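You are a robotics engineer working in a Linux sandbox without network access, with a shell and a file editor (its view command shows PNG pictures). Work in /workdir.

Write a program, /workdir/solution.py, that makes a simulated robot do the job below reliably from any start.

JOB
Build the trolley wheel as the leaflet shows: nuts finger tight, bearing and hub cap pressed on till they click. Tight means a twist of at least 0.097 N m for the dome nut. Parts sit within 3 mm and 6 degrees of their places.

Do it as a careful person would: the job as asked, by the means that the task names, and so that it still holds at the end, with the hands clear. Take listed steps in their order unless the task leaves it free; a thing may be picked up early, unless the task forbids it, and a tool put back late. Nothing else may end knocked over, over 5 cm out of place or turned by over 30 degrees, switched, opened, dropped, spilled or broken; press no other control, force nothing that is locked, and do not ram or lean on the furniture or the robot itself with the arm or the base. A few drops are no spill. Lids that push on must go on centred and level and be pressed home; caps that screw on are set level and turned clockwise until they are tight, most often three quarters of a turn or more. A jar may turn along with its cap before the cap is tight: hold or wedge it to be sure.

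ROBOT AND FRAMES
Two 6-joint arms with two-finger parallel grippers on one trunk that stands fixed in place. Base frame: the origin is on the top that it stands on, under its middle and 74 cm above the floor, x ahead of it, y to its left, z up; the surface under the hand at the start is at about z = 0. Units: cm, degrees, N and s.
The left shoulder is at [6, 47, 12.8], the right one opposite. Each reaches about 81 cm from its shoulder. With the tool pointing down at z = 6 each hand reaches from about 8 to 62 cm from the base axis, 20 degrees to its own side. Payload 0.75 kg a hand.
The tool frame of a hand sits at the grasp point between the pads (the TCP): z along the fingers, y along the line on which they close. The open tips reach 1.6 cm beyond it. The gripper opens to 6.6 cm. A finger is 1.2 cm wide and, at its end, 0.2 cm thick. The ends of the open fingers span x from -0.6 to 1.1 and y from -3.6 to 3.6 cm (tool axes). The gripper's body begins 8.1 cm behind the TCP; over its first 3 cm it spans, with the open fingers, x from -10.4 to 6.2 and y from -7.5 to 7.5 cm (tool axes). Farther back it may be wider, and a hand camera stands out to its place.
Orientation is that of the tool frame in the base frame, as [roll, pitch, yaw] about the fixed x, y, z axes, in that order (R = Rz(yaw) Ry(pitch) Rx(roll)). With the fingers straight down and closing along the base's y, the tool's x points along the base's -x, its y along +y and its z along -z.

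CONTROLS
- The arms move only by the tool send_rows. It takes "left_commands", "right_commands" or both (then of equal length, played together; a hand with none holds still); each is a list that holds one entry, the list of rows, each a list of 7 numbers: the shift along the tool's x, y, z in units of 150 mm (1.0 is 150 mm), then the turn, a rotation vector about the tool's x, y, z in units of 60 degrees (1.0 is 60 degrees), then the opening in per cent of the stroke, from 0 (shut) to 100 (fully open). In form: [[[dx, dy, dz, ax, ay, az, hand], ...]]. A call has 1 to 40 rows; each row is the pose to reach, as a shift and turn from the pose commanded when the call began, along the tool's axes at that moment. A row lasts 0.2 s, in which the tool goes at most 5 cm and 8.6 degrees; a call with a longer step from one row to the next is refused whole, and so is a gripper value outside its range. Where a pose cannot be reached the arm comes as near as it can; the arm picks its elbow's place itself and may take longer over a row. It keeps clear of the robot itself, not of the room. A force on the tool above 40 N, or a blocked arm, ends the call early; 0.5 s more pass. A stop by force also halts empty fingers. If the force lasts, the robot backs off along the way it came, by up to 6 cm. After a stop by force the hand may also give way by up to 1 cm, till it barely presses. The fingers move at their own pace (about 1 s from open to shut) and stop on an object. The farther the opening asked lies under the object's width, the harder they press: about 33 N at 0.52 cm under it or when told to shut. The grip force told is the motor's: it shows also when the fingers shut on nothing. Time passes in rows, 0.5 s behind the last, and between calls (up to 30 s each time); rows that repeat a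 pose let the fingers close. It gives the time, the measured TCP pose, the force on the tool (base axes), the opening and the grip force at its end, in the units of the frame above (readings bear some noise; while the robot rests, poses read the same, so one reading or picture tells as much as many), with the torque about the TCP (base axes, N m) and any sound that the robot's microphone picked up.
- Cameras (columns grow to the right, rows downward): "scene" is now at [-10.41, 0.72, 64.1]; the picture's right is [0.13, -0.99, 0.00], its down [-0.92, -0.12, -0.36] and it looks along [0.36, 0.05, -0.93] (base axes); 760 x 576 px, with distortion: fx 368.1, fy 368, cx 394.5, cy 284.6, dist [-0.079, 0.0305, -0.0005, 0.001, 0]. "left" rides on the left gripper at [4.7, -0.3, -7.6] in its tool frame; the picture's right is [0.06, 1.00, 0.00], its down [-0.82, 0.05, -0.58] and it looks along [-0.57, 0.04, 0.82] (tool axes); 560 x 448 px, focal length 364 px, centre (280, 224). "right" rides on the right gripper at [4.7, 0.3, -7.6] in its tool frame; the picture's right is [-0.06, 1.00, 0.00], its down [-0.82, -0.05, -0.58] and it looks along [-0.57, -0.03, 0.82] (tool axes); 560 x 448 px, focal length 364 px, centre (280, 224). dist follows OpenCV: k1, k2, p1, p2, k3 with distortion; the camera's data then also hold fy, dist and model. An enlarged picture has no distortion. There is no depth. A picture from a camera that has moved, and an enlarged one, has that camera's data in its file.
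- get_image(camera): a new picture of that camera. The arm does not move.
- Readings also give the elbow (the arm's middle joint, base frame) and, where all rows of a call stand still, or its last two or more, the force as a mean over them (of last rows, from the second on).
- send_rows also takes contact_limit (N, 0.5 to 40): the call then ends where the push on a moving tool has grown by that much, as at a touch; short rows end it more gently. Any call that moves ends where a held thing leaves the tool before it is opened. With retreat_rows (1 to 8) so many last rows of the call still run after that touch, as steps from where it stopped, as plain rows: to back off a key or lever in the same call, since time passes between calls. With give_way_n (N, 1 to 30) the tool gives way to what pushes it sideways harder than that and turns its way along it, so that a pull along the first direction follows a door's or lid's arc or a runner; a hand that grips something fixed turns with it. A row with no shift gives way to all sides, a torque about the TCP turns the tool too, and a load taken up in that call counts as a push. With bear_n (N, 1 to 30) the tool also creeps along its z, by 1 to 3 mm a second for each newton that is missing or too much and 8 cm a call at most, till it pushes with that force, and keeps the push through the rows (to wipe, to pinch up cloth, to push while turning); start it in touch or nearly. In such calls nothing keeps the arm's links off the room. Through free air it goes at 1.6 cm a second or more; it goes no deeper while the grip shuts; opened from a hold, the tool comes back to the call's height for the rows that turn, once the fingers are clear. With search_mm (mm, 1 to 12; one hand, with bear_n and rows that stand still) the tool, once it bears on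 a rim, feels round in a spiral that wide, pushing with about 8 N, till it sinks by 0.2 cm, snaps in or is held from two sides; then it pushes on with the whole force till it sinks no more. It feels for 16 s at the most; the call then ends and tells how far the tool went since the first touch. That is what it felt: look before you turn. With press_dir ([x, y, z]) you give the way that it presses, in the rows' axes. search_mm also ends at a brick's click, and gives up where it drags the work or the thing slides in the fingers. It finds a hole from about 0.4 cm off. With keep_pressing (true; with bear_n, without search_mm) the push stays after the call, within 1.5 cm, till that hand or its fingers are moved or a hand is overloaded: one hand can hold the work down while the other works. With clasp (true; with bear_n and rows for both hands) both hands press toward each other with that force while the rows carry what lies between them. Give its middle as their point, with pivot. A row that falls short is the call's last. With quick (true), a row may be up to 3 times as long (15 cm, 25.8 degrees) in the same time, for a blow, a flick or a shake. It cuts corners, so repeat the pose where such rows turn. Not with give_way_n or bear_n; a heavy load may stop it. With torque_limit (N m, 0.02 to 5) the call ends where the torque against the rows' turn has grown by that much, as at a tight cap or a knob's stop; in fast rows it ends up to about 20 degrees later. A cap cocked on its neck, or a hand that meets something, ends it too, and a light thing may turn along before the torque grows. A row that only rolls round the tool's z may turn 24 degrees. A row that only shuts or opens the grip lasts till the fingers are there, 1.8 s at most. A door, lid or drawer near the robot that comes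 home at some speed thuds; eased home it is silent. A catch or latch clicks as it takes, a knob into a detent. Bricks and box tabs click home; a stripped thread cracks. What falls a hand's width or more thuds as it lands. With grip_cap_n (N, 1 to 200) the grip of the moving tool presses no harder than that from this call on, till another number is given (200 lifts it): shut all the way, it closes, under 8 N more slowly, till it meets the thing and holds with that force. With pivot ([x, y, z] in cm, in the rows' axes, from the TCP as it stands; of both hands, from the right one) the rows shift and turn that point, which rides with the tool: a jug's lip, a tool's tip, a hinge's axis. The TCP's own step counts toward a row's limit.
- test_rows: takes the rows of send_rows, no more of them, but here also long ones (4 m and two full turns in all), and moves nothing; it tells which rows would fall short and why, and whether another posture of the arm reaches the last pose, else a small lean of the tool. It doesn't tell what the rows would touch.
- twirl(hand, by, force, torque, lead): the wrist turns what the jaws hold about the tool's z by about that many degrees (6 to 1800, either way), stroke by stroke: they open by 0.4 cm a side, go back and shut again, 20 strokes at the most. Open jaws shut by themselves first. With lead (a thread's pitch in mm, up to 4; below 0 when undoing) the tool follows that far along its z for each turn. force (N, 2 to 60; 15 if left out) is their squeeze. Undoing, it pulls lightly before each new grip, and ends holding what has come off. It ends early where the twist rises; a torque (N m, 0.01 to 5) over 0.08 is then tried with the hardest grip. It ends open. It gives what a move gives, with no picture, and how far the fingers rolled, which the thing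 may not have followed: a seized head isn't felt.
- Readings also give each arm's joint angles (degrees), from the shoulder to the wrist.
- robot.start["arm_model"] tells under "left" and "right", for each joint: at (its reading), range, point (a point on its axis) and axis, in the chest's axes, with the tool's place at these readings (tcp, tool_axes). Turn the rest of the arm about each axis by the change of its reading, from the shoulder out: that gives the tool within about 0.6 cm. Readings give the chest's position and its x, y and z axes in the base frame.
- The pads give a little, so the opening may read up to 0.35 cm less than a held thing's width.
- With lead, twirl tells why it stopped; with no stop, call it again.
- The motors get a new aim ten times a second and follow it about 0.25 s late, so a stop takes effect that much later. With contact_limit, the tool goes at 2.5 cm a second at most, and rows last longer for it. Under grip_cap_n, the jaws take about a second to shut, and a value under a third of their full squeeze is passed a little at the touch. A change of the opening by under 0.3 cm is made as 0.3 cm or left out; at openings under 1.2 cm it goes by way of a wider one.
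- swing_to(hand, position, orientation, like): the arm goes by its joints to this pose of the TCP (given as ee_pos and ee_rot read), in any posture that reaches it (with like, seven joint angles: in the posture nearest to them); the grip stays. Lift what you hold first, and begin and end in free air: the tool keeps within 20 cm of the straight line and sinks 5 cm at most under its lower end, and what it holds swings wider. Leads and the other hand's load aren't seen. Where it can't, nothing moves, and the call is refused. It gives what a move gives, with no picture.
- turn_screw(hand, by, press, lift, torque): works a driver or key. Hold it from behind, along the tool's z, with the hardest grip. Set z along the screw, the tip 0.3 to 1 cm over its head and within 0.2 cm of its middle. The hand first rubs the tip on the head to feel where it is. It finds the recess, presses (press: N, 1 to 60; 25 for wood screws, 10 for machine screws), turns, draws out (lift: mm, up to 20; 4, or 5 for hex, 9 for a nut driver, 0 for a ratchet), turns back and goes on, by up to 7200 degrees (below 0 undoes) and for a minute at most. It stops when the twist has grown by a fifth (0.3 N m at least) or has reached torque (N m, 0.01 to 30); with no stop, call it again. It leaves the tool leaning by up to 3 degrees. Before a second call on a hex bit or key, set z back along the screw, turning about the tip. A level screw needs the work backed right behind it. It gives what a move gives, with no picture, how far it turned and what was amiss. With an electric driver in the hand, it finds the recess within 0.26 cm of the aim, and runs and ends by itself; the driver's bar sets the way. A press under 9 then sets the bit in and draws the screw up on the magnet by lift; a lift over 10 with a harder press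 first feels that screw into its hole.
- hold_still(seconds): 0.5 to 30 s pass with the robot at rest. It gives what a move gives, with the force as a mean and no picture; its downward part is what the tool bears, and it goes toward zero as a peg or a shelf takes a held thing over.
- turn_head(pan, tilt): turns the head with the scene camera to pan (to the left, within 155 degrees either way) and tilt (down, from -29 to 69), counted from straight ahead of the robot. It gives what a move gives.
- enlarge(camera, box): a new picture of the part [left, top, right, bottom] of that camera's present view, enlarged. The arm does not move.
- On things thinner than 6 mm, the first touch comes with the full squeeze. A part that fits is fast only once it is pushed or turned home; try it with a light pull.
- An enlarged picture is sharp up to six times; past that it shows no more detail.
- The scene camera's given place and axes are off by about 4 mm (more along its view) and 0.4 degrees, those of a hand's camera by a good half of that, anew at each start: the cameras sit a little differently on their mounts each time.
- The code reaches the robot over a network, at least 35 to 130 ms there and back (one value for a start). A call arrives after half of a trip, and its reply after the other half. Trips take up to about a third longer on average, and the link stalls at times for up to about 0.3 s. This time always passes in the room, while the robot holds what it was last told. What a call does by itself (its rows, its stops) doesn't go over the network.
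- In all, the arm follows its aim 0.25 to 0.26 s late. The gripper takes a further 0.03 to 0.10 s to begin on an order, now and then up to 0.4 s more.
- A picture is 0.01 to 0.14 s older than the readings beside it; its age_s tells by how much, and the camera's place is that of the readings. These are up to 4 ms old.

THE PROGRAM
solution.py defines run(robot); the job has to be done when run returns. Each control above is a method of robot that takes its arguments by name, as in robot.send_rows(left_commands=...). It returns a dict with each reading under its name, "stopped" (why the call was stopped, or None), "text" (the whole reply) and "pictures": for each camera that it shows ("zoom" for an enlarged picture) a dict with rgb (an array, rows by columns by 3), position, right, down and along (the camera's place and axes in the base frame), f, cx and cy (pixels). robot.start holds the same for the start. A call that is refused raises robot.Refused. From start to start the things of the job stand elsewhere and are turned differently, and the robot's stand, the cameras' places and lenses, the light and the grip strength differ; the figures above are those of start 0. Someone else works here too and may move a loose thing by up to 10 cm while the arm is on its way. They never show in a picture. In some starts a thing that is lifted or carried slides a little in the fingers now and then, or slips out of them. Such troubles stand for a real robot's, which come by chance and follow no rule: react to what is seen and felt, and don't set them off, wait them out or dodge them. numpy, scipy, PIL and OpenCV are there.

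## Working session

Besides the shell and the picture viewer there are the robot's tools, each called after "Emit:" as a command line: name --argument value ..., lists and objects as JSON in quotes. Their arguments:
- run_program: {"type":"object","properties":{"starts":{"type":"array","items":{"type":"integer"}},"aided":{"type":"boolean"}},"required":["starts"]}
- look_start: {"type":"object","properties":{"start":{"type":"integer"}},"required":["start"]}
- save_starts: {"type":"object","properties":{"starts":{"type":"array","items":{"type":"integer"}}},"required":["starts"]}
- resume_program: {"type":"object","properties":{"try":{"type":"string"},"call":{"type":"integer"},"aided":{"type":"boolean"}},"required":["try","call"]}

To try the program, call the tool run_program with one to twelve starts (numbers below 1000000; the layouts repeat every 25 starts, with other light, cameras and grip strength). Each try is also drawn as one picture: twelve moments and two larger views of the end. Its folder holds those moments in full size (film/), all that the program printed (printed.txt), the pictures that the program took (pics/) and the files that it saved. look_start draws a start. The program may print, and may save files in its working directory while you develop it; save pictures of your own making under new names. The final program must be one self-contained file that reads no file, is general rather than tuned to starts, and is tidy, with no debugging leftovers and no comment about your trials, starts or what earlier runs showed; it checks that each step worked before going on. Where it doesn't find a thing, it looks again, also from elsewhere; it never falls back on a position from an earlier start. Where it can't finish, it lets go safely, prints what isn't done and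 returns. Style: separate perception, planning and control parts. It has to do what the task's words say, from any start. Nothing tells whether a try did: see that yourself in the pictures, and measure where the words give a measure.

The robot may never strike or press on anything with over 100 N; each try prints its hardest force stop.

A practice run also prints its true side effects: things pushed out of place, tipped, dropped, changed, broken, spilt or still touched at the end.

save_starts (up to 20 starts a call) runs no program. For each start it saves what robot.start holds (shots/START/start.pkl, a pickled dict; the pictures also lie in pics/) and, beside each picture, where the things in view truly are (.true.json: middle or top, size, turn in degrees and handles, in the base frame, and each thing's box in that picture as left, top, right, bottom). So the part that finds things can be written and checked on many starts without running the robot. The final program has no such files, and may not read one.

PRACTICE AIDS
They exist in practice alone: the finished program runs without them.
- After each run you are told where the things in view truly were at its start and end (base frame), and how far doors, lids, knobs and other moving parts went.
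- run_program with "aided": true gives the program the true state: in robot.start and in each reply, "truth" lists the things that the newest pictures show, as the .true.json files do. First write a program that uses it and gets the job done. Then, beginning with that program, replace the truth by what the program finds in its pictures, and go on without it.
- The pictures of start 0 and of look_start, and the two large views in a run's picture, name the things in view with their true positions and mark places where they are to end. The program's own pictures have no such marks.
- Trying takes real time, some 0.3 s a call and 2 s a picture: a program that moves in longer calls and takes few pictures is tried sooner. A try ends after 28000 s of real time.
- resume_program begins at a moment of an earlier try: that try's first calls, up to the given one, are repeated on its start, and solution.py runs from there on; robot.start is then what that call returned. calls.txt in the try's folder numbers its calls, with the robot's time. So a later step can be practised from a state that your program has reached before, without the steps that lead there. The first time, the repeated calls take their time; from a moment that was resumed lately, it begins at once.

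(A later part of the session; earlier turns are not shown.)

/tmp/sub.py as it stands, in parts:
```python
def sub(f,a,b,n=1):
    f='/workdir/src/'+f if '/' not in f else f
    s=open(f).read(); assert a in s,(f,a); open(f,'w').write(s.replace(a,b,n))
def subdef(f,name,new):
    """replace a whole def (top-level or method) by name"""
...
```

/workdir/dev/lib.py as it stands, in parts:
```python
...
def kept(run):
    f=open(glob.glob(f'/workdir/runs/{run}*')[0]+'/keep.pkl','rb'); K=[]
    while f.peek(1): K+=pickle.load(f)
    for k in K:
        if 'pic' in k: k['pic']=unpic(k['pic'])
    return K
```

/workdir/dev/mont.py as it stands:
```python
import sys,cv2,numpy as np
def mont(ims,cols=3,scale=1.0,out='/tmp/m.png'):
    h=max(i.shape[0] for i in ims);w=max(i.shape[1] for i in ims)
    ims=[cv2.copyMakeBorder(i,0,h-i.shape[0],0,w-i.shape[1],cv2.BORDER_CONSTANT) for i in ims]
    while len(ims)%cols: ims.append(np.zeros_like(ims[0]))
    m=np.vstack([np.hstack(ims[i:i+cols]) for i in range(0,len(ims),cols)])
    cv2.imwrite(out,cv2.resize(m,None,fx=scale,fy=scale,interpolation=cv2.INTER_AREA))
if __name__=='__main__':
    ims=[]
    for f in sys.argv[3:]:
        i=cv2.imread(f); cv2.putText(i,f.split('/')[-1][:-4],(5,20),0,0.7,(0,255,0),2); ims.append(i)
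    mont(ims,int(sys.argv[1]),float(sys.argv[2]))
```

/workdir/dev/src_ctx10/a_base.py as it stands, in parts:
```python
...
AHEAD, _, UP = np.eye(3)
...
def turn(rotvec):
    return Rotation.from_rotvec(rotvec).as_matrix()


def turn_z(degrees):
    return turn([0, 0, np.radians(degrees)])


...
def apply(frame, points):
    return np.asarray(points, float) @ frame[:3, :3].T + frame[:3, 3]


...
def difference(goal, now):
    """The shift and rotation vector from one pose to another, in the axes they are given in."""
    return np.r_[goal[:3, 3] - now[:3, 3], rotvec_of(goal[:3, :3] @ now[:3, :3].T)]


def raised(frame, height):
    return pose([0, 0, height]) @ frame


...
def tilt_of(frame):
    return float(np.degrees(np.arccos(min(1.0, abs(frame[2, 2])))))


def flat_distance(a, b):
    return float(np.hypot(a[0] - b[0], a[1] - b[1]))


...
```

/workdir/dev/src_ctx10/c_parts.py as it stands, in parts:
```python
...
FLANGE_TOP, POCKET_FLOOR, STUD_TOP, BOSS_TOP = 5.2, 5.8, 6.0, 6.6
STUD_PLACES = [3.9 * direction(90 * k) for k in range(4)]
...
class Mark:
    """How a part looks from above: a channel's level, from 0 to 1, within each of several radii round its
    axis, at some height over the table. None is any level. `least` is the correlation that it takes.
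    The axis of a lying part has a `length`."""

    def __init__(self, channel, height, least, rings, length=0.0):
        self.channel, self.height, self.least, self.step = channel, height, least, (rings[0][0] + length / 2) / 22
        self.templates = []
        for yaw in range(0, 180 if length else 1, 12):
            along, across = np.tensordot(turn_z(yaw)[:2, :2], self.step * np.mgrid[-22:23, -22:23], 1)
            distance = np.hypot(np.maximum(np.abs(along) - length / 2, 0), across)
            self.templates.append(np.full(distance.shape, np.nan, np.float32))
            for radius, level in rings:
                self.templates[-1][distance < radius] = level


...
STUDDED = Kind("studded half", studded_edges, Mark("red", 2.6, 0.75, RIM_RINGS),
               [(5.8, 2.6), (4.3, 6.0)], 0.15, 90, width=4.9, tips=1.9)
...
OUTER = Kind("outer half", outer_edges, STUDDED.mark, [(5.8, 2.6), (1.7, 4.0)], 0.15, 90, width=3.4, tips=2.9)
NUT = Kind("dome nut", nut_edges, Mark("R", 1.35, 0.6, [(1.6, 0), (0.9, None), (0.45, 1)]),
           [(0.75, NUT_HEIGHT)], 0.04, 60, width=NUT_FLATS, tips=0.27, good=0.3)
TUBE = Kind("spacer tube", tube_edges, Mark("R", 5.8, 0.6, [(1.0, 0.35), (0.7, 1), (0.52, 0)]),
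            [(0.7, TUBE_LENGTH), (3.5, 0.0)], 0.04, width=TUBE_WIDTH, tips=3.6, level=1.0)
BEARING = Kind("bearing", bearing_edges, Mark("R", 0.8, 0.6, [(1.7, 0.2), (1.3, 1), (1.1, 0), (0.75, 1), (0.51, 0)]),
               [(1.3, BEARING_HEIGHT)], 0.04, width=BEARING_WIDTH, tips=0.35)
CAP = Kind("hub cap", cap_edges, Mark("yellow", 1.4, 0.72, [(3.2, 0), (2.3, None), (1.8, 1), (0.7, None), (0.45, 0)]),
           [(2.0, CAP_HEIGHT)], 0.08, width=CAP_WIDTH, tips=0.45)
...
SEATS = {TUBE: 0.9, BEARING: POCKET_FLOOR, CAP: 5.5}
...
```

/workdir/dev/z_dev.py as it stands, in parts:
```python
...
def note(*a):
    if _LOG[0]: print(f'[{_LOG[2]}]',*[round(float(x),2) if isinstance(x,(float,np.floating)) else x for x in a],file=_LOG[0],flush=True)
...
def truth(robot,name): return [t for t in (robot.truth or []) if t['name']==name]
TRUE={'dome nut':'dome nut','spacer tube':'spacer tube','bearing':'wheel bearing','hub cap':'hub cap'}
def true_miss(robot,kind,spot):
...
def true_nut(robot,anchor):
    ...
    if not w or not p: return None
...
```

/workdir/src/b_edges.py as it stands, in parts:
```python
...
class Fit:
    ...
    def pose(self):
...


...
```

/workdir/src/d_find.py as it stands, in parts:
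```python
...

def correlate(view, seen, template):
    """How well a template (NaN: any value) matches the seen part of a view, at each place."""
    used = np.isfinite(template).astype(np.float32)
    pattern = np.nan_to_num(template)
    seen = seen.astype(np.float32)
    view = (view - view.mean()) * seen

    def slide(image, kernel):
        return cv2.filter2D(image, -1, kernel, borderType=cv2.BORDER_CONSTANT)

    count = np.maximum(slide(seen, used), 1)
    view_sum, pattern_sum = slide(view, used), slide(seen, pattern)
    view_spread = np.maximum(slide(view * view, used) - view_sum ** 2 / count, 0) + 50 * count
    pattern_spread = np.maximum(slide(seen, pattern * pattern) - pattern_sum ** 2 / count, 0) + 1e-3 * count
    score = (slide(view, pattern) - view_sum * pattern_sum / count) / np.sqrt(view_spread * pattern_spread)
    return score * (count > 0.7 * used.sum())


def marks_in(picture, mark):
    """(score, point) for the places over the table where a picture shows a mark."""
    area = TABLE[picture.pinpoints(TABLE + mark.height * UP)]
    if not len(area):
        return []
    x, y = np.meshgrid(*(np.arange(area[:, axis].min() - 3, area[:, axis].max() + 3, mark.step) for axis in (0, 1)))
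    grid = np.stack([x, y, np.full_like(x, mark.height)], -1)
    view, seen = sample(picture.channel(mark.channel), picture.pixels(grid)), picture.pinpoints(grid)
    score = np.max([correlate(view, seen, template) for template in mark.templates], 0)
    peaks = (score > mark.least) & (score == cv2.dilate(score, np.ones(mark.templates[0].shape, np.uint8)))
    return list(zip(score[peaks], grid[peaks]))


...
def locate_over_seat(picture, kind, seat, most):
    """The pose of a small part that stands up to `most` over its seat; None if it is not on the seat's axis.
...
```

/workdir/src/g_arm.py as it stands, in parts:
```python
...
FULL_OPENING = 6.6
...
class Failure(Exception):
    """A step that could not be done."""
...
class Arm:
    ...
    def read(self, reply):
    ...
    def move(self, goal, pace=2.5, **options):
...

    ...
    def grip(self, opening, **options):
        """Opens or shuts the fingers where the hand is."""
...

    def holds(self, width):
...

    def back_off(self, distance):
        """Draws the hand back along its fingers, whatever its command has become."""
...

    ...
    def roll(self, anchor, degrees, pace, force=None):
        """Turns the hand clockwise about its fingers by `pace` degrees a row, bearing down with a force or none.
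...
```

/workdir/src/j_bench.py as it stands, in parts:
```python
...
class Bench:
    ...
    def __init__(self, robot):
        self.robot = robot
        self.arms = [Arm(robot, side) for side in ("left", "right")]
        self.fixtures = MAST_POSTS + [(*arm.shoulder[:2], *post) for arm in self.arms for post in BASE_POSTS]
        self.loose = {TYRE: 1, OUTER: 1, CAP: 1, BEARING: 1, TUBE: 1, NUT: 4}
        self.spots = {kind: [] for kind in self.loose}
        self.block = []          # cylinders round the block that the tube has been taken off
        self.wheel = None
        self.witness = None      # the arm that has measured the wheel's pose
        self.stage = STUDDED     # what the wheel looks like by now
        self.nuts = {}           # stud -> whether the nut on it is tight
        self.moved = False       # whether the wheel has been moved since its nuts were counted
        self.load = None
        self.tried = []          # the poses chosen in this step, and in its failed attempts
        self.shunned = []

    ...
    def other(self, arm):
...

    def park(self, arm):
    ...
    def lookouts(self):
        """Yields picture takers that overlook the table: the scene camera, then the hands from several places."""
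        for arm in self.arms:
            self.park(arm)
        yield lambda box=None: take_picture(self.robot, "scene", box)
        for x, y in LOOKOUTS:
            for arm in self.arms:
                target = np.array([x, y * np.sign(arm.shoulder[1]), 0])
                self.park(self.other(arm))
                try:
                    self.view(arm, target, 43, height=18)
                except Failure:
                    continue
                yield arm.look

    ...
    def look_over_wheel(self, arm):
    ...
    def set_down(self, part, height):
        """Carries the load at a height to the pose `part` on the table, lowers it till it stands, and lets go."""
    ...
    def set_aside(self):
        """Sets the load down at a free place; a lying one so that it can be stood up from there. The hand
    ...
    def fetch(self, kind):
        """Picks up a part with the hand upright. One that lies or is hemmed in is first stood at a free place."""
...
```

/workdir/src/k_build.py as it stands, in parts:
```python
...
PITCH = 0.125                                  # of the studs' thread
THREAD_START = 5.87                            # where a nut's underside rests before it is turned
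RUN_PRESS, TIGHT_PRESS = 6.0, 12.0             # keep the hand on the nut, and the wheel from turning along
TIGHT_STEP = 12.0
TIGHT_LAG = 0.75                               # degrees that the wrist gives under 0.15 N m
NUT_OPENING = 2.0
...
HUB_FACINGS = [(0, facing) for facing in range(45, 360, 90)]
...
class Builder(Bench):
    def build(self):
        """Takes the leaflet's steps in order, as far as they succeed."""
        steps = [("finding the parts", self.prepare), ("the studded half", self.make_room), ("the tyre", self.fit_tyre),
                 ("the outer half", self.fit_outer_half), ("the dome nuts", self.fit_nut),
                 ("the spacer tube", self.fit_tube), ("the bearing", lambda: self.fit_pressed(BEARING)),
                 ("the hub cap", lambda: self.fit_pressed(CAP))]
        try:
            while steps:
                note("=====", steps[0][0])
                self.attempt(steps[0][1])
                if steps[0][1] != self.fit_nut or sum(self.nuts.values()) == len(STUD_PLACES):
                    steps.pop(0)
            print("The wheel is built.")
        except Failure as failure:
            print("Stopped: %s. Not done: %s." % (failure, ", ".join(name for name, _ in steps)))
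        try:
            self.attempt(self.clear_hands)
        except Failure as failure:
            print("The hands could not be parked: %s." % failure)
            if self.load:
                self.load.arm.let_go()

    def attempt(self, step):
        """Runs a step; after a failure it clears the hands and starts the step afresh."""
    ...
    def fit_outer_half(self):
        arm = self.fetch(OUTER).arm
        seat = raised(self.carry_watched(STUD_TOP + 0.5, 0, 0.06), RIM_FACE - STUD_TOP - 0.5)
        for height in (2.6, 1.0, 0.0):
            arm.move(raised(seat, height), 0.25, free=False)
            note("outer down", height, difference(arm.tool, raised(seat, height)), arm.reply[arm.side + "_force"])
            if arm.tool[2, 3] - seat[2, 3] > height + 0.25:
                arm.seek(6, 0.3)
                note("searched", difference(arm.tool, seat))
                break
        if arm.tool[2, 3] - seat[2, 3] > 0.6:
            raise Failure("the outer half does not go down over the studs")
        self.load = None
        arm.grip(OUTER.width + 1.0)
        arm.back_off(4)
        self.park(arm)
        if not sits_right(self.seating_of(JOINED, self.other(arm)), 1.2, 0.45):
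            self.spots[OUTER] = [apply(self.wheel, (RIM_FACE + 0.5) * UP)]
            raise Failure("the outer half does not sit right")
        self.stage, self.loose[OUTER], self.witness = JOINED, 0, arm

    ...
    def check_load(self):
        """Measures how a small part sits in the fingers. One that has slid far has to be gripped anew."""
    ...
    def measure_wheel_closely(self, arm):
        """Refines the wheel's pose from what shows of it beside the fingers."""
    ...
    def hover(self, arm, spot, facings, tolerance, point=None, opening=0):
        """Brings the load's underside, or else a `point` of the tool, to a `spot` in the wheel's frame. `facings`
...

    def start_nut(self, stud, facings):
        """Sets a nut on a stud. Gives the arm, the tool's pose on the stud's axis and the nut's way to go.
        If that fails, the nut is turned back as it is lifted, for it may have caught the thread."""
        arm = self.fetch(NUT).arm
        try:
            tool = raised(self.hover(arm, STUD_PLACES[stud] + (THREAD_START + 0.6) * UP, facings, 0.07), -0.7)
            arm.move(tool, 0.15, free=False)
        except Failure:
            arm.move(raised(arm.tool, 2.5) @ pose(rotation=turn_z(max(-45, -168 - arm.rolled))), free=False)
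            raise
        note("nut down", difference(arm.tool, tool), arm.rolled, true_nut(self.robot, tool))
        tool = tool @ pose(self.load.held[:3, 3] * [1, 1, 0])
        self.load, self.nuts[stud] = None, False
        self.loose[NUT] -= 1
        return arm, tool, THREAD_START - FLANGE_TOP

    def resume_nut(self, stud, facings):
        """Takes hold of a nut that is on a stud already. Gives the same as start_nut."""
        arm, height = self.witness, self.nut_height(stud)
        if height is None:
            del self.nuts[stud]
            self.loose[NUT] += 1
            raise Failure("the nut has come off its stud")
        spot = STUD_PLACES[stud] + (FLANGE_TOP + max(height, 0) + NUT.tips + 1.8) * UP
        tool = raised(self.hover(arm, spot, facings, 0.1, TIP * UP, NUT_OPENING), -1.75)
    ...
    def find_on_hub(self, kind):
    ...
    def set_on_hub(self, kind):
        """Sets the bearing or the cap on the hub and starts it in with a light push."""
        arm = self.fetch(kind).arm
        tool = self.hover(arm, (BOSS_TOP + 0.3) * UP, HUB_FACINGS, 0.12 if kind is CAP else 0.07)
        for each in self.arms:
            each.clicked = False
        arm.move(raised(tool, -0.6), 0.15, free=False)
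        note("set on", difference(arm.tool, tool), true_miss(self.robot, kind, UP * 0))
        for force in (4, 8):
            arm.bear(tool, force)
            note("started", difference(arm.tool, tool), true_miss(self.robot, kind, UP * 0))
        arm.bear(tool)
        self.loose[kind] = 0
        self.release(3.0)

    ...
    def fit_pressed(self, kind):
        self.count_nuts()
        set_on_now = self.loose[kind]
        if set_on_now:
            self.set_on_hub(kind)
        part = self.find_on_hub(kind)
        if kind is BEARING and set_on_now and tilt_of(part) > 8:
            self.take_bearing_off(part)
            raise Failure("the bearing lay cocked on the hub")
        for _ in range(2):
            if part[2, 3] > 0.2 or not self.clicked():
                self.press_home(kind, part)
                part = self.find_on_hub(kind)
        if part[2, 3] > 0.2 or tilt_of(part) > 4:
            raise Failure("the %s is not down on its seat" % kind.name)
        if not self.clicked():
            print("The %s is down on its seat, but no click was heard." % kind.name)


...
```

View /tmp/m.png

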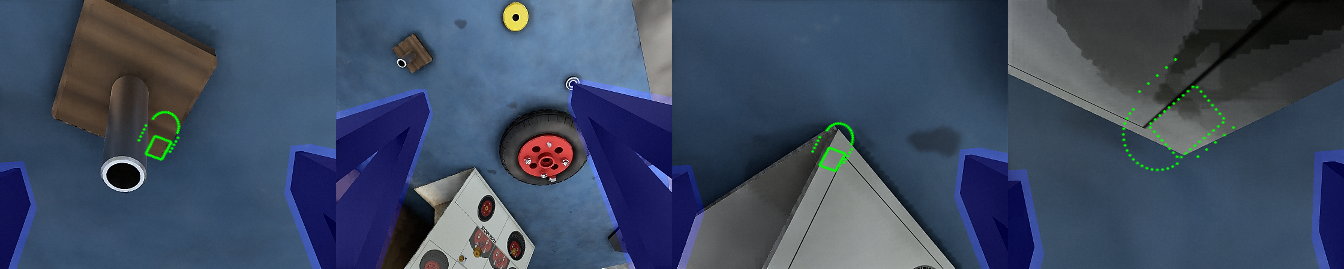

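```bash
cd /workdir && cat > /tmp/e.py <<'E'
import sys; sys.path.insert(0,'dev')
from sub import sub,subdef
K='src/k_build.py'
subdef(K,'start_nut','''    def start_nut(self, stud, facings):
        """Sets a nut on a stud and gives it a first small turn. Gives the arm, the tool's pose on the stud's axis
        and the nut's way to go. If that fails, the nut is turned back first, for it may have caught the thread."""
        arm, turned = self.fetch(NUT).arm, 0.0
        try:
            tool = raised(self.hover(arm, STUD_PLACES[stud] + (THREAD_START + 0.6) * UP, facings, 0.07), -0.7)
            arm.move(tool, 0.15, free=False)
            note("nut down", difference(arm.tool, tool), arm.rolled, true_nut(self.robot, tool))
            tool, turned = tool @ pose(self.load.held[:3, 3] * [1, 1, 0]), np.clip(168 - arm.rolled, 1, FIRST_TURN)
            arm.roll(tool, turned, 10, RUN_PRESS)
            self.measure_wheel_closely(arm)
            self.check_load()
            note("nut started", self.load.pose[:3, 3] - apply(self.wheel, STUD_PLACES[stud]), true_nut(self.robot, tool))
            if flat_distance(self.load.pose[:3, 3], apply(self.wheel, STUD_PLACES[stud])) > OFF_STUD:
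                raise Failure("the nut has not gone onto its stud")
        except Failure:
            for back, rise in ((turned + 10, 0.0), (35, 2.5)):
                arm.move(raised(arm.tool, rise) @ pose(rotation=turn_z(max(-back, -168 - arm.rolled))), free=False)
                note("turned back", true_nut(self.robot, arm.tool))
            raise
        self.load, self.nuts[stud] = None, False
        self.loose[NUT] -= 1
        return arm, tool, THREAD_START - FLANGE_TOP - PITCH * turned / 360
''')
sub(K,"TIGHT_STEP = 12.0\n","FIRST_TURN, TIGHT_STEP = 30.0, 12.0\nOFF_STUD = 0.27                                # a nut that shows this far from the stud's axis is not on it\n")
C='src/c_parts.py'
sub(C,'''`least` is the correlation that it takes.
    The axis of a lying part has a `length`."""

    def __init__(self, channel, height, least, rings, length=0.0):
        self.channel, self.height, self.least, self.step = channel, height, least, (rings[0][0] + length / 2) / 22
        self.templates = []
''','''`least` is the correlation that it takes, with
    the share `in_view` of it showing. The axis of a lying part has a `length`."""

    def __init__(self, channel, height, least, rings, length=0.0, in_view=0.7):
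        self.channel, self.height, self.least, self.in_view = channel, height, least, in_view
        self.step, self.templates = (rings[0][0] + length / 2) / 22, []
''')
sub(C,"(0.9, None), (0.45, 1)]),","(0.9, None), (0.45, 1)], in_view=0.95),")
D='src/d_find.py'
sub(D,'''def correlate(view, seen, template):
    """How well a template (NaN: any value) matches the seen part of a view, at each place."""''','''def correlate(view, seen, template, in_view):
    """How well a template (NaN: any value) matches a view, at each place where a share `in_view` of it is seen."""''')
sub(D,"(count > 0.7 * used.sum())","(count > in_view * used.sum())")
sub(D,"correlate(view, seen, template) for","correlate(view, seen, template, mark.in_view) for")
E
python3 /tmp/e.py; cat dev/build.py; sed -n 74,110p dev/z_dev.py; grep -n "=====" runs/057_start333/notes.txt | head -8
```

```text
import glob,sys,re,pickle,zlib,base64
src=''.join(open(f).read() for f in sorted(glob.glob('/workdir/src/[a-y]_*.py')))
mode=sys.argv[1]
if mode=='final':
    src=''.join(l for l in src.splitlines(True) if not re.match(r'\s*(note|keep)\(',l)).rstrip()+'\n'
else:
    src+=open('/workdir/dev/z_dev.py').read()
    if len(sys.argv)>2:
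        st,ck=pickle.load(open(glob.glob(f'/workdir/runs/{sys.argv[2]}*')[0]+'/ck.pkl','rb')); n=int(sys.argv[3])
        src+='CHECKPOINT=%r\n'%base64.b64encode(zlib.compress(pickle.dumps((st,ck[n],n))))
    if mode!='dev': src+=open('/workdir/dev/xa.py').read()+open(mode).read()
    else: src+='experiment=run\n'
    src+='\ndef run(robot): devrun(robot,experiment)\n'
compile(src,'solution.py','exec'); open('/workdir/solution.py','w').write(src)
def devrun(robot,f):
    _LOG[0]=open('notes.txt','w'); t=time.time(); spy=Spy(robot)
    try: f(spy)
    except Exception: note(traceback.format_exc()); print(traceback.format_exc()[-200:])
    note('real',time.time()-t,'cpu',time.process_time(),'MB',__import__('resource').getrusage(0).ru_maxrss//1024); _snap()
    st=dict(spy.start); st.pop('truth',0); st['pictures']={k:dict(p,rgb=p['rgb'].shape) for k,p in st['pictures'].items()}
    pickle.dump((st,_CK),open('ck.pkl','wb'))
1:[0] ===== finding the parts
44:[44] ===== the studded half
45:[44] ===== the tyre
91:[83] ===== the outer half
143:[128] ===== the dome nuts
238:[259] ===== the dome nuts
306:[344] ===== the dome nuts
376:[431] ===== the dome nuts
```

```bash
cd /workdir && cat > /tmp/e.py <<'E'
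import sys; sys.path.insert(0,'dev')
from sub import sub,subdef
K='src/k_build.py'; J='src/j_bench.py'
sub(K,'''        arm = self.fetch(kind).arm
        tool = self.hover(arm, (BOSS_TOP + 0.3) * UP, HUB_FACINGS, 0.12 if kind is CAP else 0.07)
        for each in self.arms:
            each.clicked = False
''','''        for arm in self.arms:
            arm.clicked = False
        arm, self.just_set_on = self.fetch(kind).arm, True
        tool = self.hover(arm, (BOSS_TOP + 0.3) * UP, HUB_FACINGS, 0.12 if kind is CAP else 0.07)
''')
sub(K,'''        set_on_now = self.loose[kind]
        if set_on_now:
            self.set_on_hub(kind)
        part = self.find_on_hub(kind)
        if kind is BEARING and set_on_now and tilt_of(part) > 8:
''','''        if self.loose[kind]:
            self.set_on_hub(kind)
        part = self.find_on_hub(kind)
        lies_loose, self.just_set_on = self.just_set_on, False
        if kind is BEARING and lies_loose and tilt_of(part) > 8:
''')
sub(J,'''        self.load = None
        self.tried = []''','''        self.just_set_on = False  # whether the part on the hub has been neither pressed home nor pulled at
        self.load = None
        self.tried = []''')
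subdef(J,'clear_hands','''    def miss_load(self):
        """Gives up a load that has left the fingers. One lost over its seat on the hub is sought there first."""
        load, self.load = self.load, None
        if load.kind in SEATS and flat_distance(load.pose[:3, 3], self.wheel[:3, 3]) < 3:
            self.loose[load.kind] = 0

    def clear_hands(self):
        """Sets down what is still held and parks the hands."""
        reply = self.robot.hold_still(seconds=0.5)
        for arm in self.arms:
            arm.read(reply)
        if self.load and not self.load.arm.holds(self.load.kind.width):
            self.miss_load()
        for arm in self.arms:
            if self.load is None or self.load.arm is not arm:
                arm.grip(min(FULL_OPENING, arm.width + 0.8))
            if arm.tool[2, 3] < 13:
                arm.back_off(4)
        if self.load:
            self.park(self.other(self.load.arm))
            if self.load.kind is STUDDED:
                self.set_down(self.wheel, 0.0)
            else:
                self.set_aside()
        for arm in self.arms:
            self.park(arm)
''')
s=open(J).read()
import re
a=s.index("        self.block = []"); b=s.index("        self.shunned = []")
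s=s[:a]+re.sub(r'(?m)^(        self\.\S+ = \S+) +#',lambda m:m[1].ljust(34)+'#',s[a:b])+s[b:]
open(J,'w').write(s)
E
python3 /tmp/e.py; sed -n 55,68p src/j_bench.py; tail -3 src/j_bench.py | cat -A | tail -3; cat dev/xa.py | head -30; cat dev/x14.py
```

```text
        self.spots = {kind: [] for kind in self.loose}
        self.block = []           # cylinders round the block that the tube has been taken off
        self.wheel = None
        self.witness = None       # the arm that has measured the wheel's pose
        self.stage = STUDDED      # what the wheel looks like by now
        self.nuts = {}            # stud -> whether the nut on it is tight
        self.moved = False        # whether the wheel has been moved since its nuts were counted
        self.just_set_on = False  # whether the part on the hub has been neither pressed home nor pulled at
        self.load = None
        self.tried = []           # the poses chosen in this step, and in its failed attempts
        self.shunned = []

    # ---- room ----
    def arm_for(self, position):
            self.park(arm)$
$
$
def experiment(robot):
    b=Builder(robot)
    for s in (b.prepare,b.make_room,b.fit_tyre,b.fit_outer_half): note('=====',s.__name__); b.attempt(s)
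    b.clear_hands(); print('outer on')
```

```bash
cd /workdir && cat > /tmp/v.py <<'E'
exec(open('/workdir/dev/lib.py').read())
import os
out={}
def note(*a):
    if a[0]=='height': out.setdefault(key,[]).append((round(a[2],2),round(a[5],2)))
for d in sorted(glob.glob('runs/056_*')):
    K=kept(os.path.basename(d))
    for tag,was,kind in (('seated spacer tube',TUBE,BEARING),('seated bearing',BEARING,CAP)):
        k=[k for k in K if k.get('tag')==tag][-1]; key=kind.name
        locate_over_seat(k['pic'],kind,raised(k['guess'],SEATS[kind]-SEATS[was]),1.2)
for k,v in out.items(): print(k,np.array(v).T)
E
python3 /tmp/v.py; cat runs/05[1567]_*/notes.txt | grep -E "height (bearing|hub cap|spacer)" | sed -E 's/hub cap/cap/; s/spacer tube/tube/' | awk '{print $3,$4}' | sort -k1,1 -k2,2n | awk '{a[$1]=a[$1] (n[$1]++<10?" "$2:"")} END{for(k in a)print k,n[k],a[k]}'
cat > dev/x19.py <<'E'
def experiment(robot):
    global OFF_STUD
    b=Builder(robot)
    for s in (b.prepare,b.make_room,b.fit_tyre,b.fit_outer_half): note('=====',s.__name__); b.attempt(s)
    b.look_over_wheel(b.witness)
    fetch=b.fetch; b.fetch=lambda kind: b.load or fetch(kind)
    OFF_STUD=-1
    for k in range(16):
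        stud=k%4; facings = [(abs(aside) / 90, 90 * stud + aside) for aside in range(-180, 180, 15)]
        try: b.start_nut(stud,facings)
        except Failure as e:
            note('FAILURE',e)
            if 'not gone onto' not in str(e):
                b.clear_hands(); b.look_over_wheel(b.witness); b.moved=False
    del b.fetch
    b.clear_hands()
E
python3 dev/build.py dev/x19.py; grep -n "_snap" -B1 -A6 dev/z_dev.py | head -30
```

```text
bearing [[0.2  0.18 0.18 0.2  0.21 0.23 0.21 0.26 0.21 0.22 0.21 0.23]
 [0.24 0.16 0.16 0.2  0.16 0.17 0.19 0.14 0.16 0.29 0.19 0.17]]
hub cap [[0.24 0.25 0.26 0.28 0.27 0.24 0.27 0.25 0.28 0.28 0.28 0.27]
 [0.08 0.1  0.05 0.07 0.14 0.14 0.12 0.12 0.12 0.08 0.14 0.14]]
cap 81  0.83 0.84 0.85 0.86 0.88 0.88 0.89 0.9 0.91 0.91
tube 45  0.97 0.97 0.98 0.98 1.0 1.0 1.0 1.0 1.0 1.0
bearing 95  0.68 0.68 0.68 0.71 0.71 0.71 0.72 0.72 0.72 0.72
26-    return x
27:def _snap():
28-    b=_B[0]
29-    if b is None or not hasattr(b,'shunned'): return
30-    _CK[_LOG[2]]=dict(b=_enc({k:v for k,v in vars(b).items() if k not in('robot','arms')},b),
31-        arms=[(_enc({k:v for k,v in vars(a).items() if k not in('robot','chain','lens','calibration','reply')},b),_enc({k:v for k,v in vars(a.calibration).items() if k!='chain'},b)) for a in b.arms])
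32-_read=Arm.read
33-def _read2(s,r): s.reply=r; return _read(s,r)
--
50-        def g(**k):
51:            _snap()
52-            try: r=f(**k)
53-            except s.Refused as e: note('REFUSED',n,e); raise
54-            _LOG[2]+=1
55-            if r.get('truth'): s.truth=r['truth']
56-            extra=[l for l in r['text'].split('\n') if not l.startswith(('clock','left_','right_','chest','head pan','left joints','right joints','taken','every row','stops so far')) and 'times; it has' not in l]
57-            if extra and n!='test_rows': note('TEXT',n,{a:b for a,b in k.items() if 'commands' not in a and a not in('position','like','orientation')},extra)
--
77-    except Exception: note(traceback.format_exc()); print(traceback.format_exc()[-200:])
78:    note('real',time.time()-t,'cpu',time.process_time(),'MB',__import__('resource').getrusage(0).ru_maxrss//1024); _snap()
79-    st=dict(spy.start); st.pop('truth',0); st['pictures']={k:dict(p,rgb=p['rgb'].shape) for k,p in st['pictures'].items()}
80-    pickle.dump((st,_CK),open('ck.pkl','wb'))
```

Emit:
run_program --starts '[333,334,329,203,310,326]' --aided true

```text
start 333: the program crashed; ended at 727 s after 613 calls; force stops 0; side effects: none; picture: runs/058_start333/film.png
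truly, at the start (base frame, cm): studded rim half middle [15.4, -2.2, 3.0], turned -34.0 degrees; trolley tyre middle [19.4, 21.8, 2.5], turned -91.0 degrees; outer rim half middle [23.6, -20.8, 2.0], turned -75.0 degrees; spacer tube middle [20.5, -35.7, 3.4], turned -103.0 degrees; dome nut middle [7.0, -18.8, 0.9], turned -106.0 degrees; dome nut middle [2.1, -13.6, 0.9], turned -115.0 degrees; dome nut middle [11.1, -20.4, 0.9], turned -81.0 degrees; dome nut middle [2.5, -30.6, 0.9], turned -128.0 degrees; wheel bearing middle [0.9, -9.4, 0.4], turned -80.0 degrees; hub cap middle [7.7, -32.4, 0.7], turned -74.0 degrees; peg block middle [20.5, -35.7, 1.2], turned -103.0 degrees
truly, at the end (base frame, cm): studded rim half middle [15.5, -2.2, 3.0], turned -33.0 degrees; trolley tyre middle [15.5, -2.2, 2.6], turned -131.0 degrees; outer rim half middle [15.5, -2.2, 4.6], turned -34.0 degrees; spacer tube middle [20.5, -35.7, 3.4], turned -103.0 degrees; dome nut middle [7.0, -18.8, 0.9], turned -106.0 degrees; dome nut middle [2.1, -13.6, 0.9], turned -115.0 degrees; dome nut middle [11.1, -20.4, 0.9], turned -81.0 degrees; dome nut middle [15.9, -17.6, 0.9], turned -140.0 degrees; wheel bearing middle [0.9, -9.4, 0.4], turned -80.0 degrees; hub cap middle [7.7, -32.4, 0.7], turned -74.0 degrees; peg block middle [20.5, -35.7, 1.2], turned -103.0 degrees; leaflet middle [47.3, -8.1, 13.3], turned -76.0 degrees
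Traceback (most recent call last):
  File "solution.py", line 2239, in run
    def run(robot): devrun(robot,experiment)
                    ~~~~~~^^^^^^^^^^^^^^^^^^
  File "solution.py", line 2221, in devrun
    pickle.dump((st,_CK),open('ck.pkl','wb'))
    ~~~~~~~~~~~^^^^^^^^^^^^^^^^^^^^^^^^^^^^^^
AttributeError: Can't get local object 'experiment.<locals>.<lambda>'

start 334: the program crashed; ended at 779 s after 586 calls; force stops 0; side effects: none; picture: runs/058_start334/film.png
truly, at the start (base frame, cm): studded rim half middle [18.7, -4.0, 3.0], turned -30.0 degrees; trolley tyre middle [15.0, 26.6, 2.5], turned -64.0 degrees; outer rim half middle [28.3, -22.3, 2.0], turned -32.0 degrees; spacer tube middle [30.5, -34.7, 3.4], turned -90.0 degrees; dome nut middle [9.9, -22.5, 0.9], turned -93.0 degrees; dome nut middle [7.0, -25.7, 0.9], turned -90.0 degrees; dome nut middle [2.2, -26.8, 0.9], turned -70.0 degrees; dome nut middle [3.3, -16.8, 0.9], turned -57.0 degrees; wheel bearing middle [7.9, -15.5, 0.4], turned -75.0 degrees; hub cap middle [12.0, -30.9, 0.7], turned -108.0 degrees; peg block middle [30.5, -34.7, 1.2], turned -90.0 degrees; leaflet middle [47.8, 13.9, 13.3], turned -94.0 degrees
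truly, at the end (base frame, cm): studded rim half middle [18.9, -4.6, 3.0], turned -30.0 degrees; trolley tyre middle [18.9, -4.6, 2.6], turned -89.0 degrees; outer rim half middle [18.9, -4.6, 4.6], turned -31.0 degrees; spacer tube middle [30.5, -34.7, 3.4], turned -90.0 degrees; dome nut middle [9.9, -22.5, 0.9], turned -93.0 degrees; dome nut middle [20.1, -19.5, 0.9], turned -117.0 degrees; dome nut middle [14.0, -17.8, 0.9], turned -105.0 degrees; dome nut middle [3.3, -16.8, 0.9], turned -57.0 degrees; wheel bearing middle [7.9, -15.5, 0.4], turned -75.0 degrees; hub cap middle [12.0, -30.9, 0.7], turned -108.0 degrees; peg block middle [30.5, -34.7, 1.2], turned -90.0 degrees; leaflet middle [47.8, 13.9, 13.3], turned -94.0 degrees
Traceback (most recent call last):
  File "solution.py", line 2239, in run
    def run(robot): devrun(robot,experiment)
                    ~~~~~~^^^^^^^^^^^^^^^^^^
  File "solution.py", line 2221, in devrun
    pickle.dump((st,_CK),open('ck.pkl','wb'))
    ~~~~~~~~~~~^^^^^^^^^^^^^^^^^^^^^^^^^^^^^^
AttributeError: Can't get local object 'experiment.<locals>.<lambda>'

start 329: the program crashed; ended at 724 s after 555 calls; force stops 0; side effects: none; picture: runs/058_start329/film.png
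truly, at the start (base frame, cm): studded rim half middle [18.1, 5.9, 3.0], turned 162.0 degrees; trolley tyre middle [21.6, -22.6, 2.5], turned 126.0 degrees; outer rim half middle [7.2, 25.2, 2.0], turned 169.0 degrees; spacer tube middle [19.7, 42.3, 3.4], turned 109.0 degrees; dome nut middle [34.2, 18.9, 0.9], turned 113.0 degrees; dome nut middle [28.6, 30.8, 0.9], turned 91.0 degrees; dome nut middle [30.2, 19.1, 0.9], turned 103.0 degrees; dome nut middle [34.7, 25.4, 0.9], turned 109.0 degrees; wheel bearing middle [17.5, 27.1, 0.4], turned 81.0 degrees; hub cap middle [29.3, 36.5, 0.7], turned 95.0 degrees; peg block middle [19.7, 42.3, 1.2], turned 109.0 degrees
truly, at the end (base frame, cm): studded rim half middle [17.8, 6.4, 3.0], turned 163.0 degrees; trolley tyre middle [17.9, 6.3, 2.6], turned 114.0 degrees; outer rim half middle [17.9, 6.3, 4.6], turned 164.0 degrees; spacer tube middle [19.7, 42.3, 3.4], turned 109.0 degrees; dome nut middle [34.2, 18.9, 0.9], turned 113.0 degrees; dome nut middle [10.0, 17.9, 0.9], turned 98.0 degrees; dome nut middle [21.8, 20.4, 0.9], turned 121.0 degrees; dome nut middle [36.5, 33.9, 0.9], turned 108.0 degrees; wheel bearing middle [17.5, 27.1, 0.4], turned 81.0 degrees; hub cap middle [29.3, 36.5, 0.7], turned 95.0 degrees; peg block middle [19.7, 42.3, 1.2], turned 109.0 degrees
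Traceback (most recent call last):
  File "solution.py", line 2239, in run
    def run(robot): devrun(robot,experiment)
                    ~~~~~~^^^^^^^^^^^^^^^^^^
  File "solution.py", line 2221, in devrun
    pickle.dump((st,_CK),open('ck.pkl','wb'))
    ~~~~~~~~~~~^^^^^^^^^^^^^^^^^^^^^^^^^^^^^^
AttributeError: Can't get local object 'experiment.<locals>.<lambda>'

start 203: the program crashed; ended at 815 s after 614 calls; force stops 0; side effects: none; picture: runs/058_start203/film.png
truly, at the start (base frame, cm): studded rim half middle [22.0, -2.0, 3.0], turned -26.0 degrees; trolley tyre middle [23.3, 24.4, 2.5], turned -89.0 degrees; outer rim half middle [24.9, -20.1, 2.0], turned -52.0 degrees; spacer tube middle [26.5, -37.5, 3.4], turned -84.0 degrees; dome nut middle [4.2, -8.8, 0.9], turned -51.0 degrees; dome nut middle [5.3, -16.0, 0.9], turned -96.0 degrees; dome nut middle [7.1, -25.9, 0.9], turned -90.0 degrees; dome nut middle [11.8, -35.3, 0.9], turned -53.0 degrees; wheel bearing middle [9.4, -8.7, 0.4], turned -58.0 degrees; hub cap middle [12.8, -26.5, 0.7], turned -106.0 degrees; peg block middle [26.5, -37.5, 1.2], turned -84.0 degrees; leaflet middle [49.7, 10.4, 13.3], turned -97.0 degrees
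truly, at the end (base frame, cm): studded rim half middle [21.0, -0.9, 3.0], turned -24.0 degrees; trolley tyre middle [20.9, -1.0, 2.6], turned -146.0 degrees; outer rim half middle [21.0, -1.0, 4.6], turned -24.0 degrees; spacer tube middle [26.5, -37.5, 3.4], turned -84.0 degrees; dome nut middle [4.2, -8.8, 0.9], turned -51.0 degrees; dome nut middle [5.3, -16.0, 0.9], turned -96.0 degrees; dome nut middle [20.4, -16.0, 0.9], turned -113.0 degrees; dome nut middle [14.6, -14.0, 0.9], turned -44.0 degrees; wheel bearing middle [9.4, -8.7, 0.4], turned -58.0 degrees; hub cap middle [12.8, -26.5, 0.7], turned -106.0 degrees; peg block middle [26.5, -37.5, 1.2], turned -84.0 degrees; leaflet middle [49.7, 10.4, 13.3], turned -97.0 degrees
Traceback (most recent call last):
  File "solution.py", line 2239, in run
    def run(robot): devrun(robot,experiment)
                    ~~~~~~^^^^^^^^^^^^^^^^^^
  File "solution.py", line 2221, in devrun
    pickle.dump((st,_CK),open('ck.pkl','wb'))
    ~~~~~~~~~~~^^^^^^^^^^^^^^^^^^^^^^^^^^^^^^
AttributeError: Can't get local object 'experiment.<locals>.<lambda>'

start 310: the program crashed; ended at 1010 s after 757 calls; force stops 0; side effects: none; picture: runs/058_start310/film.png
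truly, at the start (base frame, cm): studded rim half middle [17.5, -3.8, 3.0], turned -35.0 degrees; trolley tyre middle [13.3, 22.3, 2.5], turned -73.0 degrees; outer rim half middle [23.1, -22.6, 2.0], turned -33.0 degrees; spacer tube middle [31.3, -36.8, 3.4], turned -96.0 degrees; dome nut middle [10.8, -18.3, 0.9], turned -106.0 degrees; dome nut middle [0.7, -15.2, 0.9], turned -94.0 degrees; dome nut middle [2.5, -19.2, 0.9], turned -100.0 degrees; dome nut middle [7.4, -25.2, 0.9], turned -106.0 degrees; wheel bearing middle [3.4, -7.3, 0.4], turned -106.0 degrees; hub cap middle [10.8, -32.6, 0.7], turned -84.0 degrees; peg block middle [31.3, -36.8, 1.2], turned -96.0 degrees; leaflet middle [44.6, 10.8, 13.3], turned -72.0 degrees
truly, at the end (base frame, cm): studded rim half middle [17.8, -4.0, 3.0], turned -34.0 degrees; trolley tyre middle [17.8, -4.1, 2.6], turned -95.0 degrees; outer rim half middle [17.8, -4.1, 4.6], turned -34.0 degrees; spacer tube middle [31.3, -36.8, 3.4], turned -96.0 degrees; dome nut middle [10.8, -18.3, 0.9], turned -106.0 degrees; dome nut middle [0.7, -15.2, 0.9], turned -94.0 degrees; dome nut middle [2.5, -19.2, 0.9], turned -100.0 degrees; dome nut middle [15.6, -20.0, 0.9], turned -109.0 degrees; wheel bearing middle [3.4, -7.3, 0.4], turned -106.0 degrees; hub cap middle [10.8, -32.6, 0.7], turned -84.0 degrees; peg block middle [31.3, -36.8, 1.2], turned -96.0 degrees; leaflet middle [44.6, 10.8, 13.3], turned -72.0 degrees
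Traceback (most recent call last):
  File "solution.py", line 2239, in run
    def run(robot): devrun(robot,experiment)
                    ~~~~~~^^^^^^^^^^^^^^^^^^
  File "solution.py", line 2221, in devrun
    pickle.dump((st,_CK),open('ck.pkl','wb'))
    ~~~~~~~~~~~^^^^^^^^^^^^^^^^^^^^^^^^^^^^^^
AttributeError: Can't get local object 'experiment.<locals>.<lambda>'

start 326: the program crashed; ended at 808 s after 620 calls; force stops 0; side effects: none; picture: runs/058_start326/film.png
truly, at the start (base frame, cm): studded rim half middle [14.8, 3.1, 3.0], turned 141.0 degrees; trolley tyre middle [8.6, -23.6, 2.5], turned 92.0 degrees; outer rim half middle [3.9, 21.3, 2.0], turned 127.0 degrees; spacer tube middle [17.8, 37.0, 3.4], turned 102.0 degrees; dome nut middle [27.5, 14.3, 0.9], turned 126.0 degrees; dome nut middle [24.8, 20.5, 0.9], turned 67.0 degrees; dome nut middle [20.8, 24.5, 0.9], turned 123.0 degrees; dome nut middle [31.7, 24.9, 0.9], turned 113.0 degrees; wheel bearing middle [16.9, 14.7, 0.4], turned 89.0 degrees; hub cap middle [23.9, 29.2, 0.7], turned 86.0 degrees; peg block middle [17.8, 37.0, 1.2], turned 102.0 degrees
truly, at the end (base frame, cm): studded rim half middle [16.5, 2.6, 3.0], turned 140.0 degrees; trolley tyre middle [16.4, 2.6, 2.6], turned 121.0 degrees; outer rim half middle [16.5, 2.6, 4.6], turned 140.0 degrees; spacer tube middle [17.8, 37.0, 3.4], turned 102.0 degrees; dome nut middle [27.5, 14.3, 0.9], turned 126.0 degrees; dome nut middle [21.9, 18.3, 0.9], turned 58.0 degrees; dome nut middle [17.9, 22.2, 0.9], turned 116.0 degrees; dome nut middle [10.0, 16.1, 0.9], turned 98.0 degrees; wheel bearing middle [16.9, 14.7, 0.4], turned 89.0 degrees; hub cap middle [23.9, 29.2, 0.7], turned 86.0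 degrees; peg block middle [17.8, 37.0, 1.2], turned 102.0 degrees
Traceback (most recent call last):
  File "solution.py", line 2239, in run
    def run(robot): devrun(robot,experiment)
                    ~~~~~~^^^^^^^^^^^^^^^^^^
  File "solution.py", line 2221, in devrun
    pickle.dump((st,_CK),open('ck.pkl','wb'))
    ~~~~~~~~~~~^^^^^^^^^^^^^^^^^^^^^^^^^^^^^^
AttributeError: Can't get local object 'experiment.<locals>.<lambda>'
```

```bash
cd /workdir && ls runs | tail -12 && grep -h "nut started" runs/058_*/notes.txt | head -5 && grep -c "nut started" runs/058_*/notes.txt && grep -h "FAILURE" runs/058_*/notes.txt | sed 's/^[0-9. ]*//' | cut -c1-140 | sort | uniq -c | sort -rn | head -20; grep -h "turned back" runs/058_*/notes.txt | head
```

```text
057_start331
057_start332
057_start333
057_start334
057_start335
057_start336
058_start203
058_start310
058_start326
058_start329
058_start333
058_start334
[243] nut started [0.04 0.03 5.89] ('nut', [22.5, 2.7, 6.7], 0, 'rel', -60, 'wheel', [21.0, -0.9], -24.0)
[266] nut started [0.01 0.04 5.86] ('nut', [17.4, 0.7, 6.7], 0, 'rel', 31, 'wheel', [21.0, -0.9], -24.0)
[293] nut started [0.03 0.01 5.84] ('nut', [19.4, -4.5, 6.7], 0, 'rel', 90, 'wheel', [21.0, -0.9], -24.0)
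[315] nut started [ 0.05 -0.01  5.85] ('nut', [24.5, -2.5, 6.7], 0, 'rel', -59, 'wheel', [21.0, -0.9], -24.0)
[338] nut started [0.   0.01 5.91] ('nut', [22.5, 2.6, 6.7], 0, 'rel', -59, 'wheel', [21.0, -0.9], -24.0)
runs/058_start203/notes.txt:13
runs/058_start310/notes.txt:11
runs/058_start326/notes.txt:14
runs/058_start329/notes.txt:13
runs/058_start333/notes.txt:15
runs/058_start334/notes.txt:13
      2 [568] FAILURE the nut has not gone onto its stud
      2 [542] FAILURE the nut has not gone onto its stud
      2 [539] FAILURE the nut has not gone onto its stud
      2 [413] FAILURE the nut has not gone onto its stud
      2 [295] FAILURE the nut has not gone onto its stud
      2 [202] FAILURE the nut has not gone onto its stud
      1 [99] FAILURE the outer half is no longer where it was
      1 [739] FAILURE the nut has not gone onto its stud
      1 [674] FAILURE the dome nut has slid in the fingers
      1 [651] FAILURE the nut has not gone onto its stud
      1 [626] FAILURE the nut has not gone onto its stud
      1 [603] FAILURE the nut has not gone onto its stud
      1 [587] FAILURE the dome nut has slid in the fingers
      1 [584] FAILURE the nut has not gone onto its stud
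      1 [564] FAILURE the nut has not gone onto its stud
      1 [562] FAILURE the nut has not gone onto its stud
      1 [547] FAILURE the nut has not gone onto its stud
      1 [547] FAILURE the dome nut has slid in the fingers
      1 [544] FAILURE the nut has not gone onto its stud
      1 [528] FAILURE the nut has not gone onto its stud
[244] turned back ('nut', [22.5, 2.7, 6.7], 0, 'rel', -20, 'wheel', [21.0, -0.9], -24.0)
[245] turned back ('nut', [22.6, 2.7, 9.6], 0, 'rel', 15, 'wheel', [20.9, -0.9], -24.0)
[267] turned back ('nut', [17.4, 0.7, 6.7], 0, 'rel', 71, 'wheel', [21.0, -0.9], -24.0)
[268] turned back ('nut', [17.5, 0.8, 9.2], 0, 'rel', 105, 'wheel', [21.0, -0.9], -24.0)
[294] turned back ('nut', [19.4, -4.5, 6.7], 0, 'rel', 130, 'wheel', [21.0, -0.9], -24.0)
[295] turned back ('nut', [19.4, -4.4, 9.1], 0, 'rel', 147, 'wheel', [21.0, -0.9], -24.0)
[316] turned back ('nut', [24.5, -2.5, 6.7], 0, 'rel', -19, 'wheel', [21.0, -0.9], -24.0)
[317] turned back ('nut', [24.5, -2.4, 9.2], 0, 'rel', 15, 'wheel', [21.0, -0.9], -24.0)
[339] turned back ('nut', [22.5, 2.6, 6.7], 0, 'rel', -19, 'wheel', [21.0, -0.9], -24.0)
[340] turned back ('nut', [22.4, 2.7, 9.2], 0, 'rel', 16, 'wheel', [21.0, -0.9], -24.0)
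```

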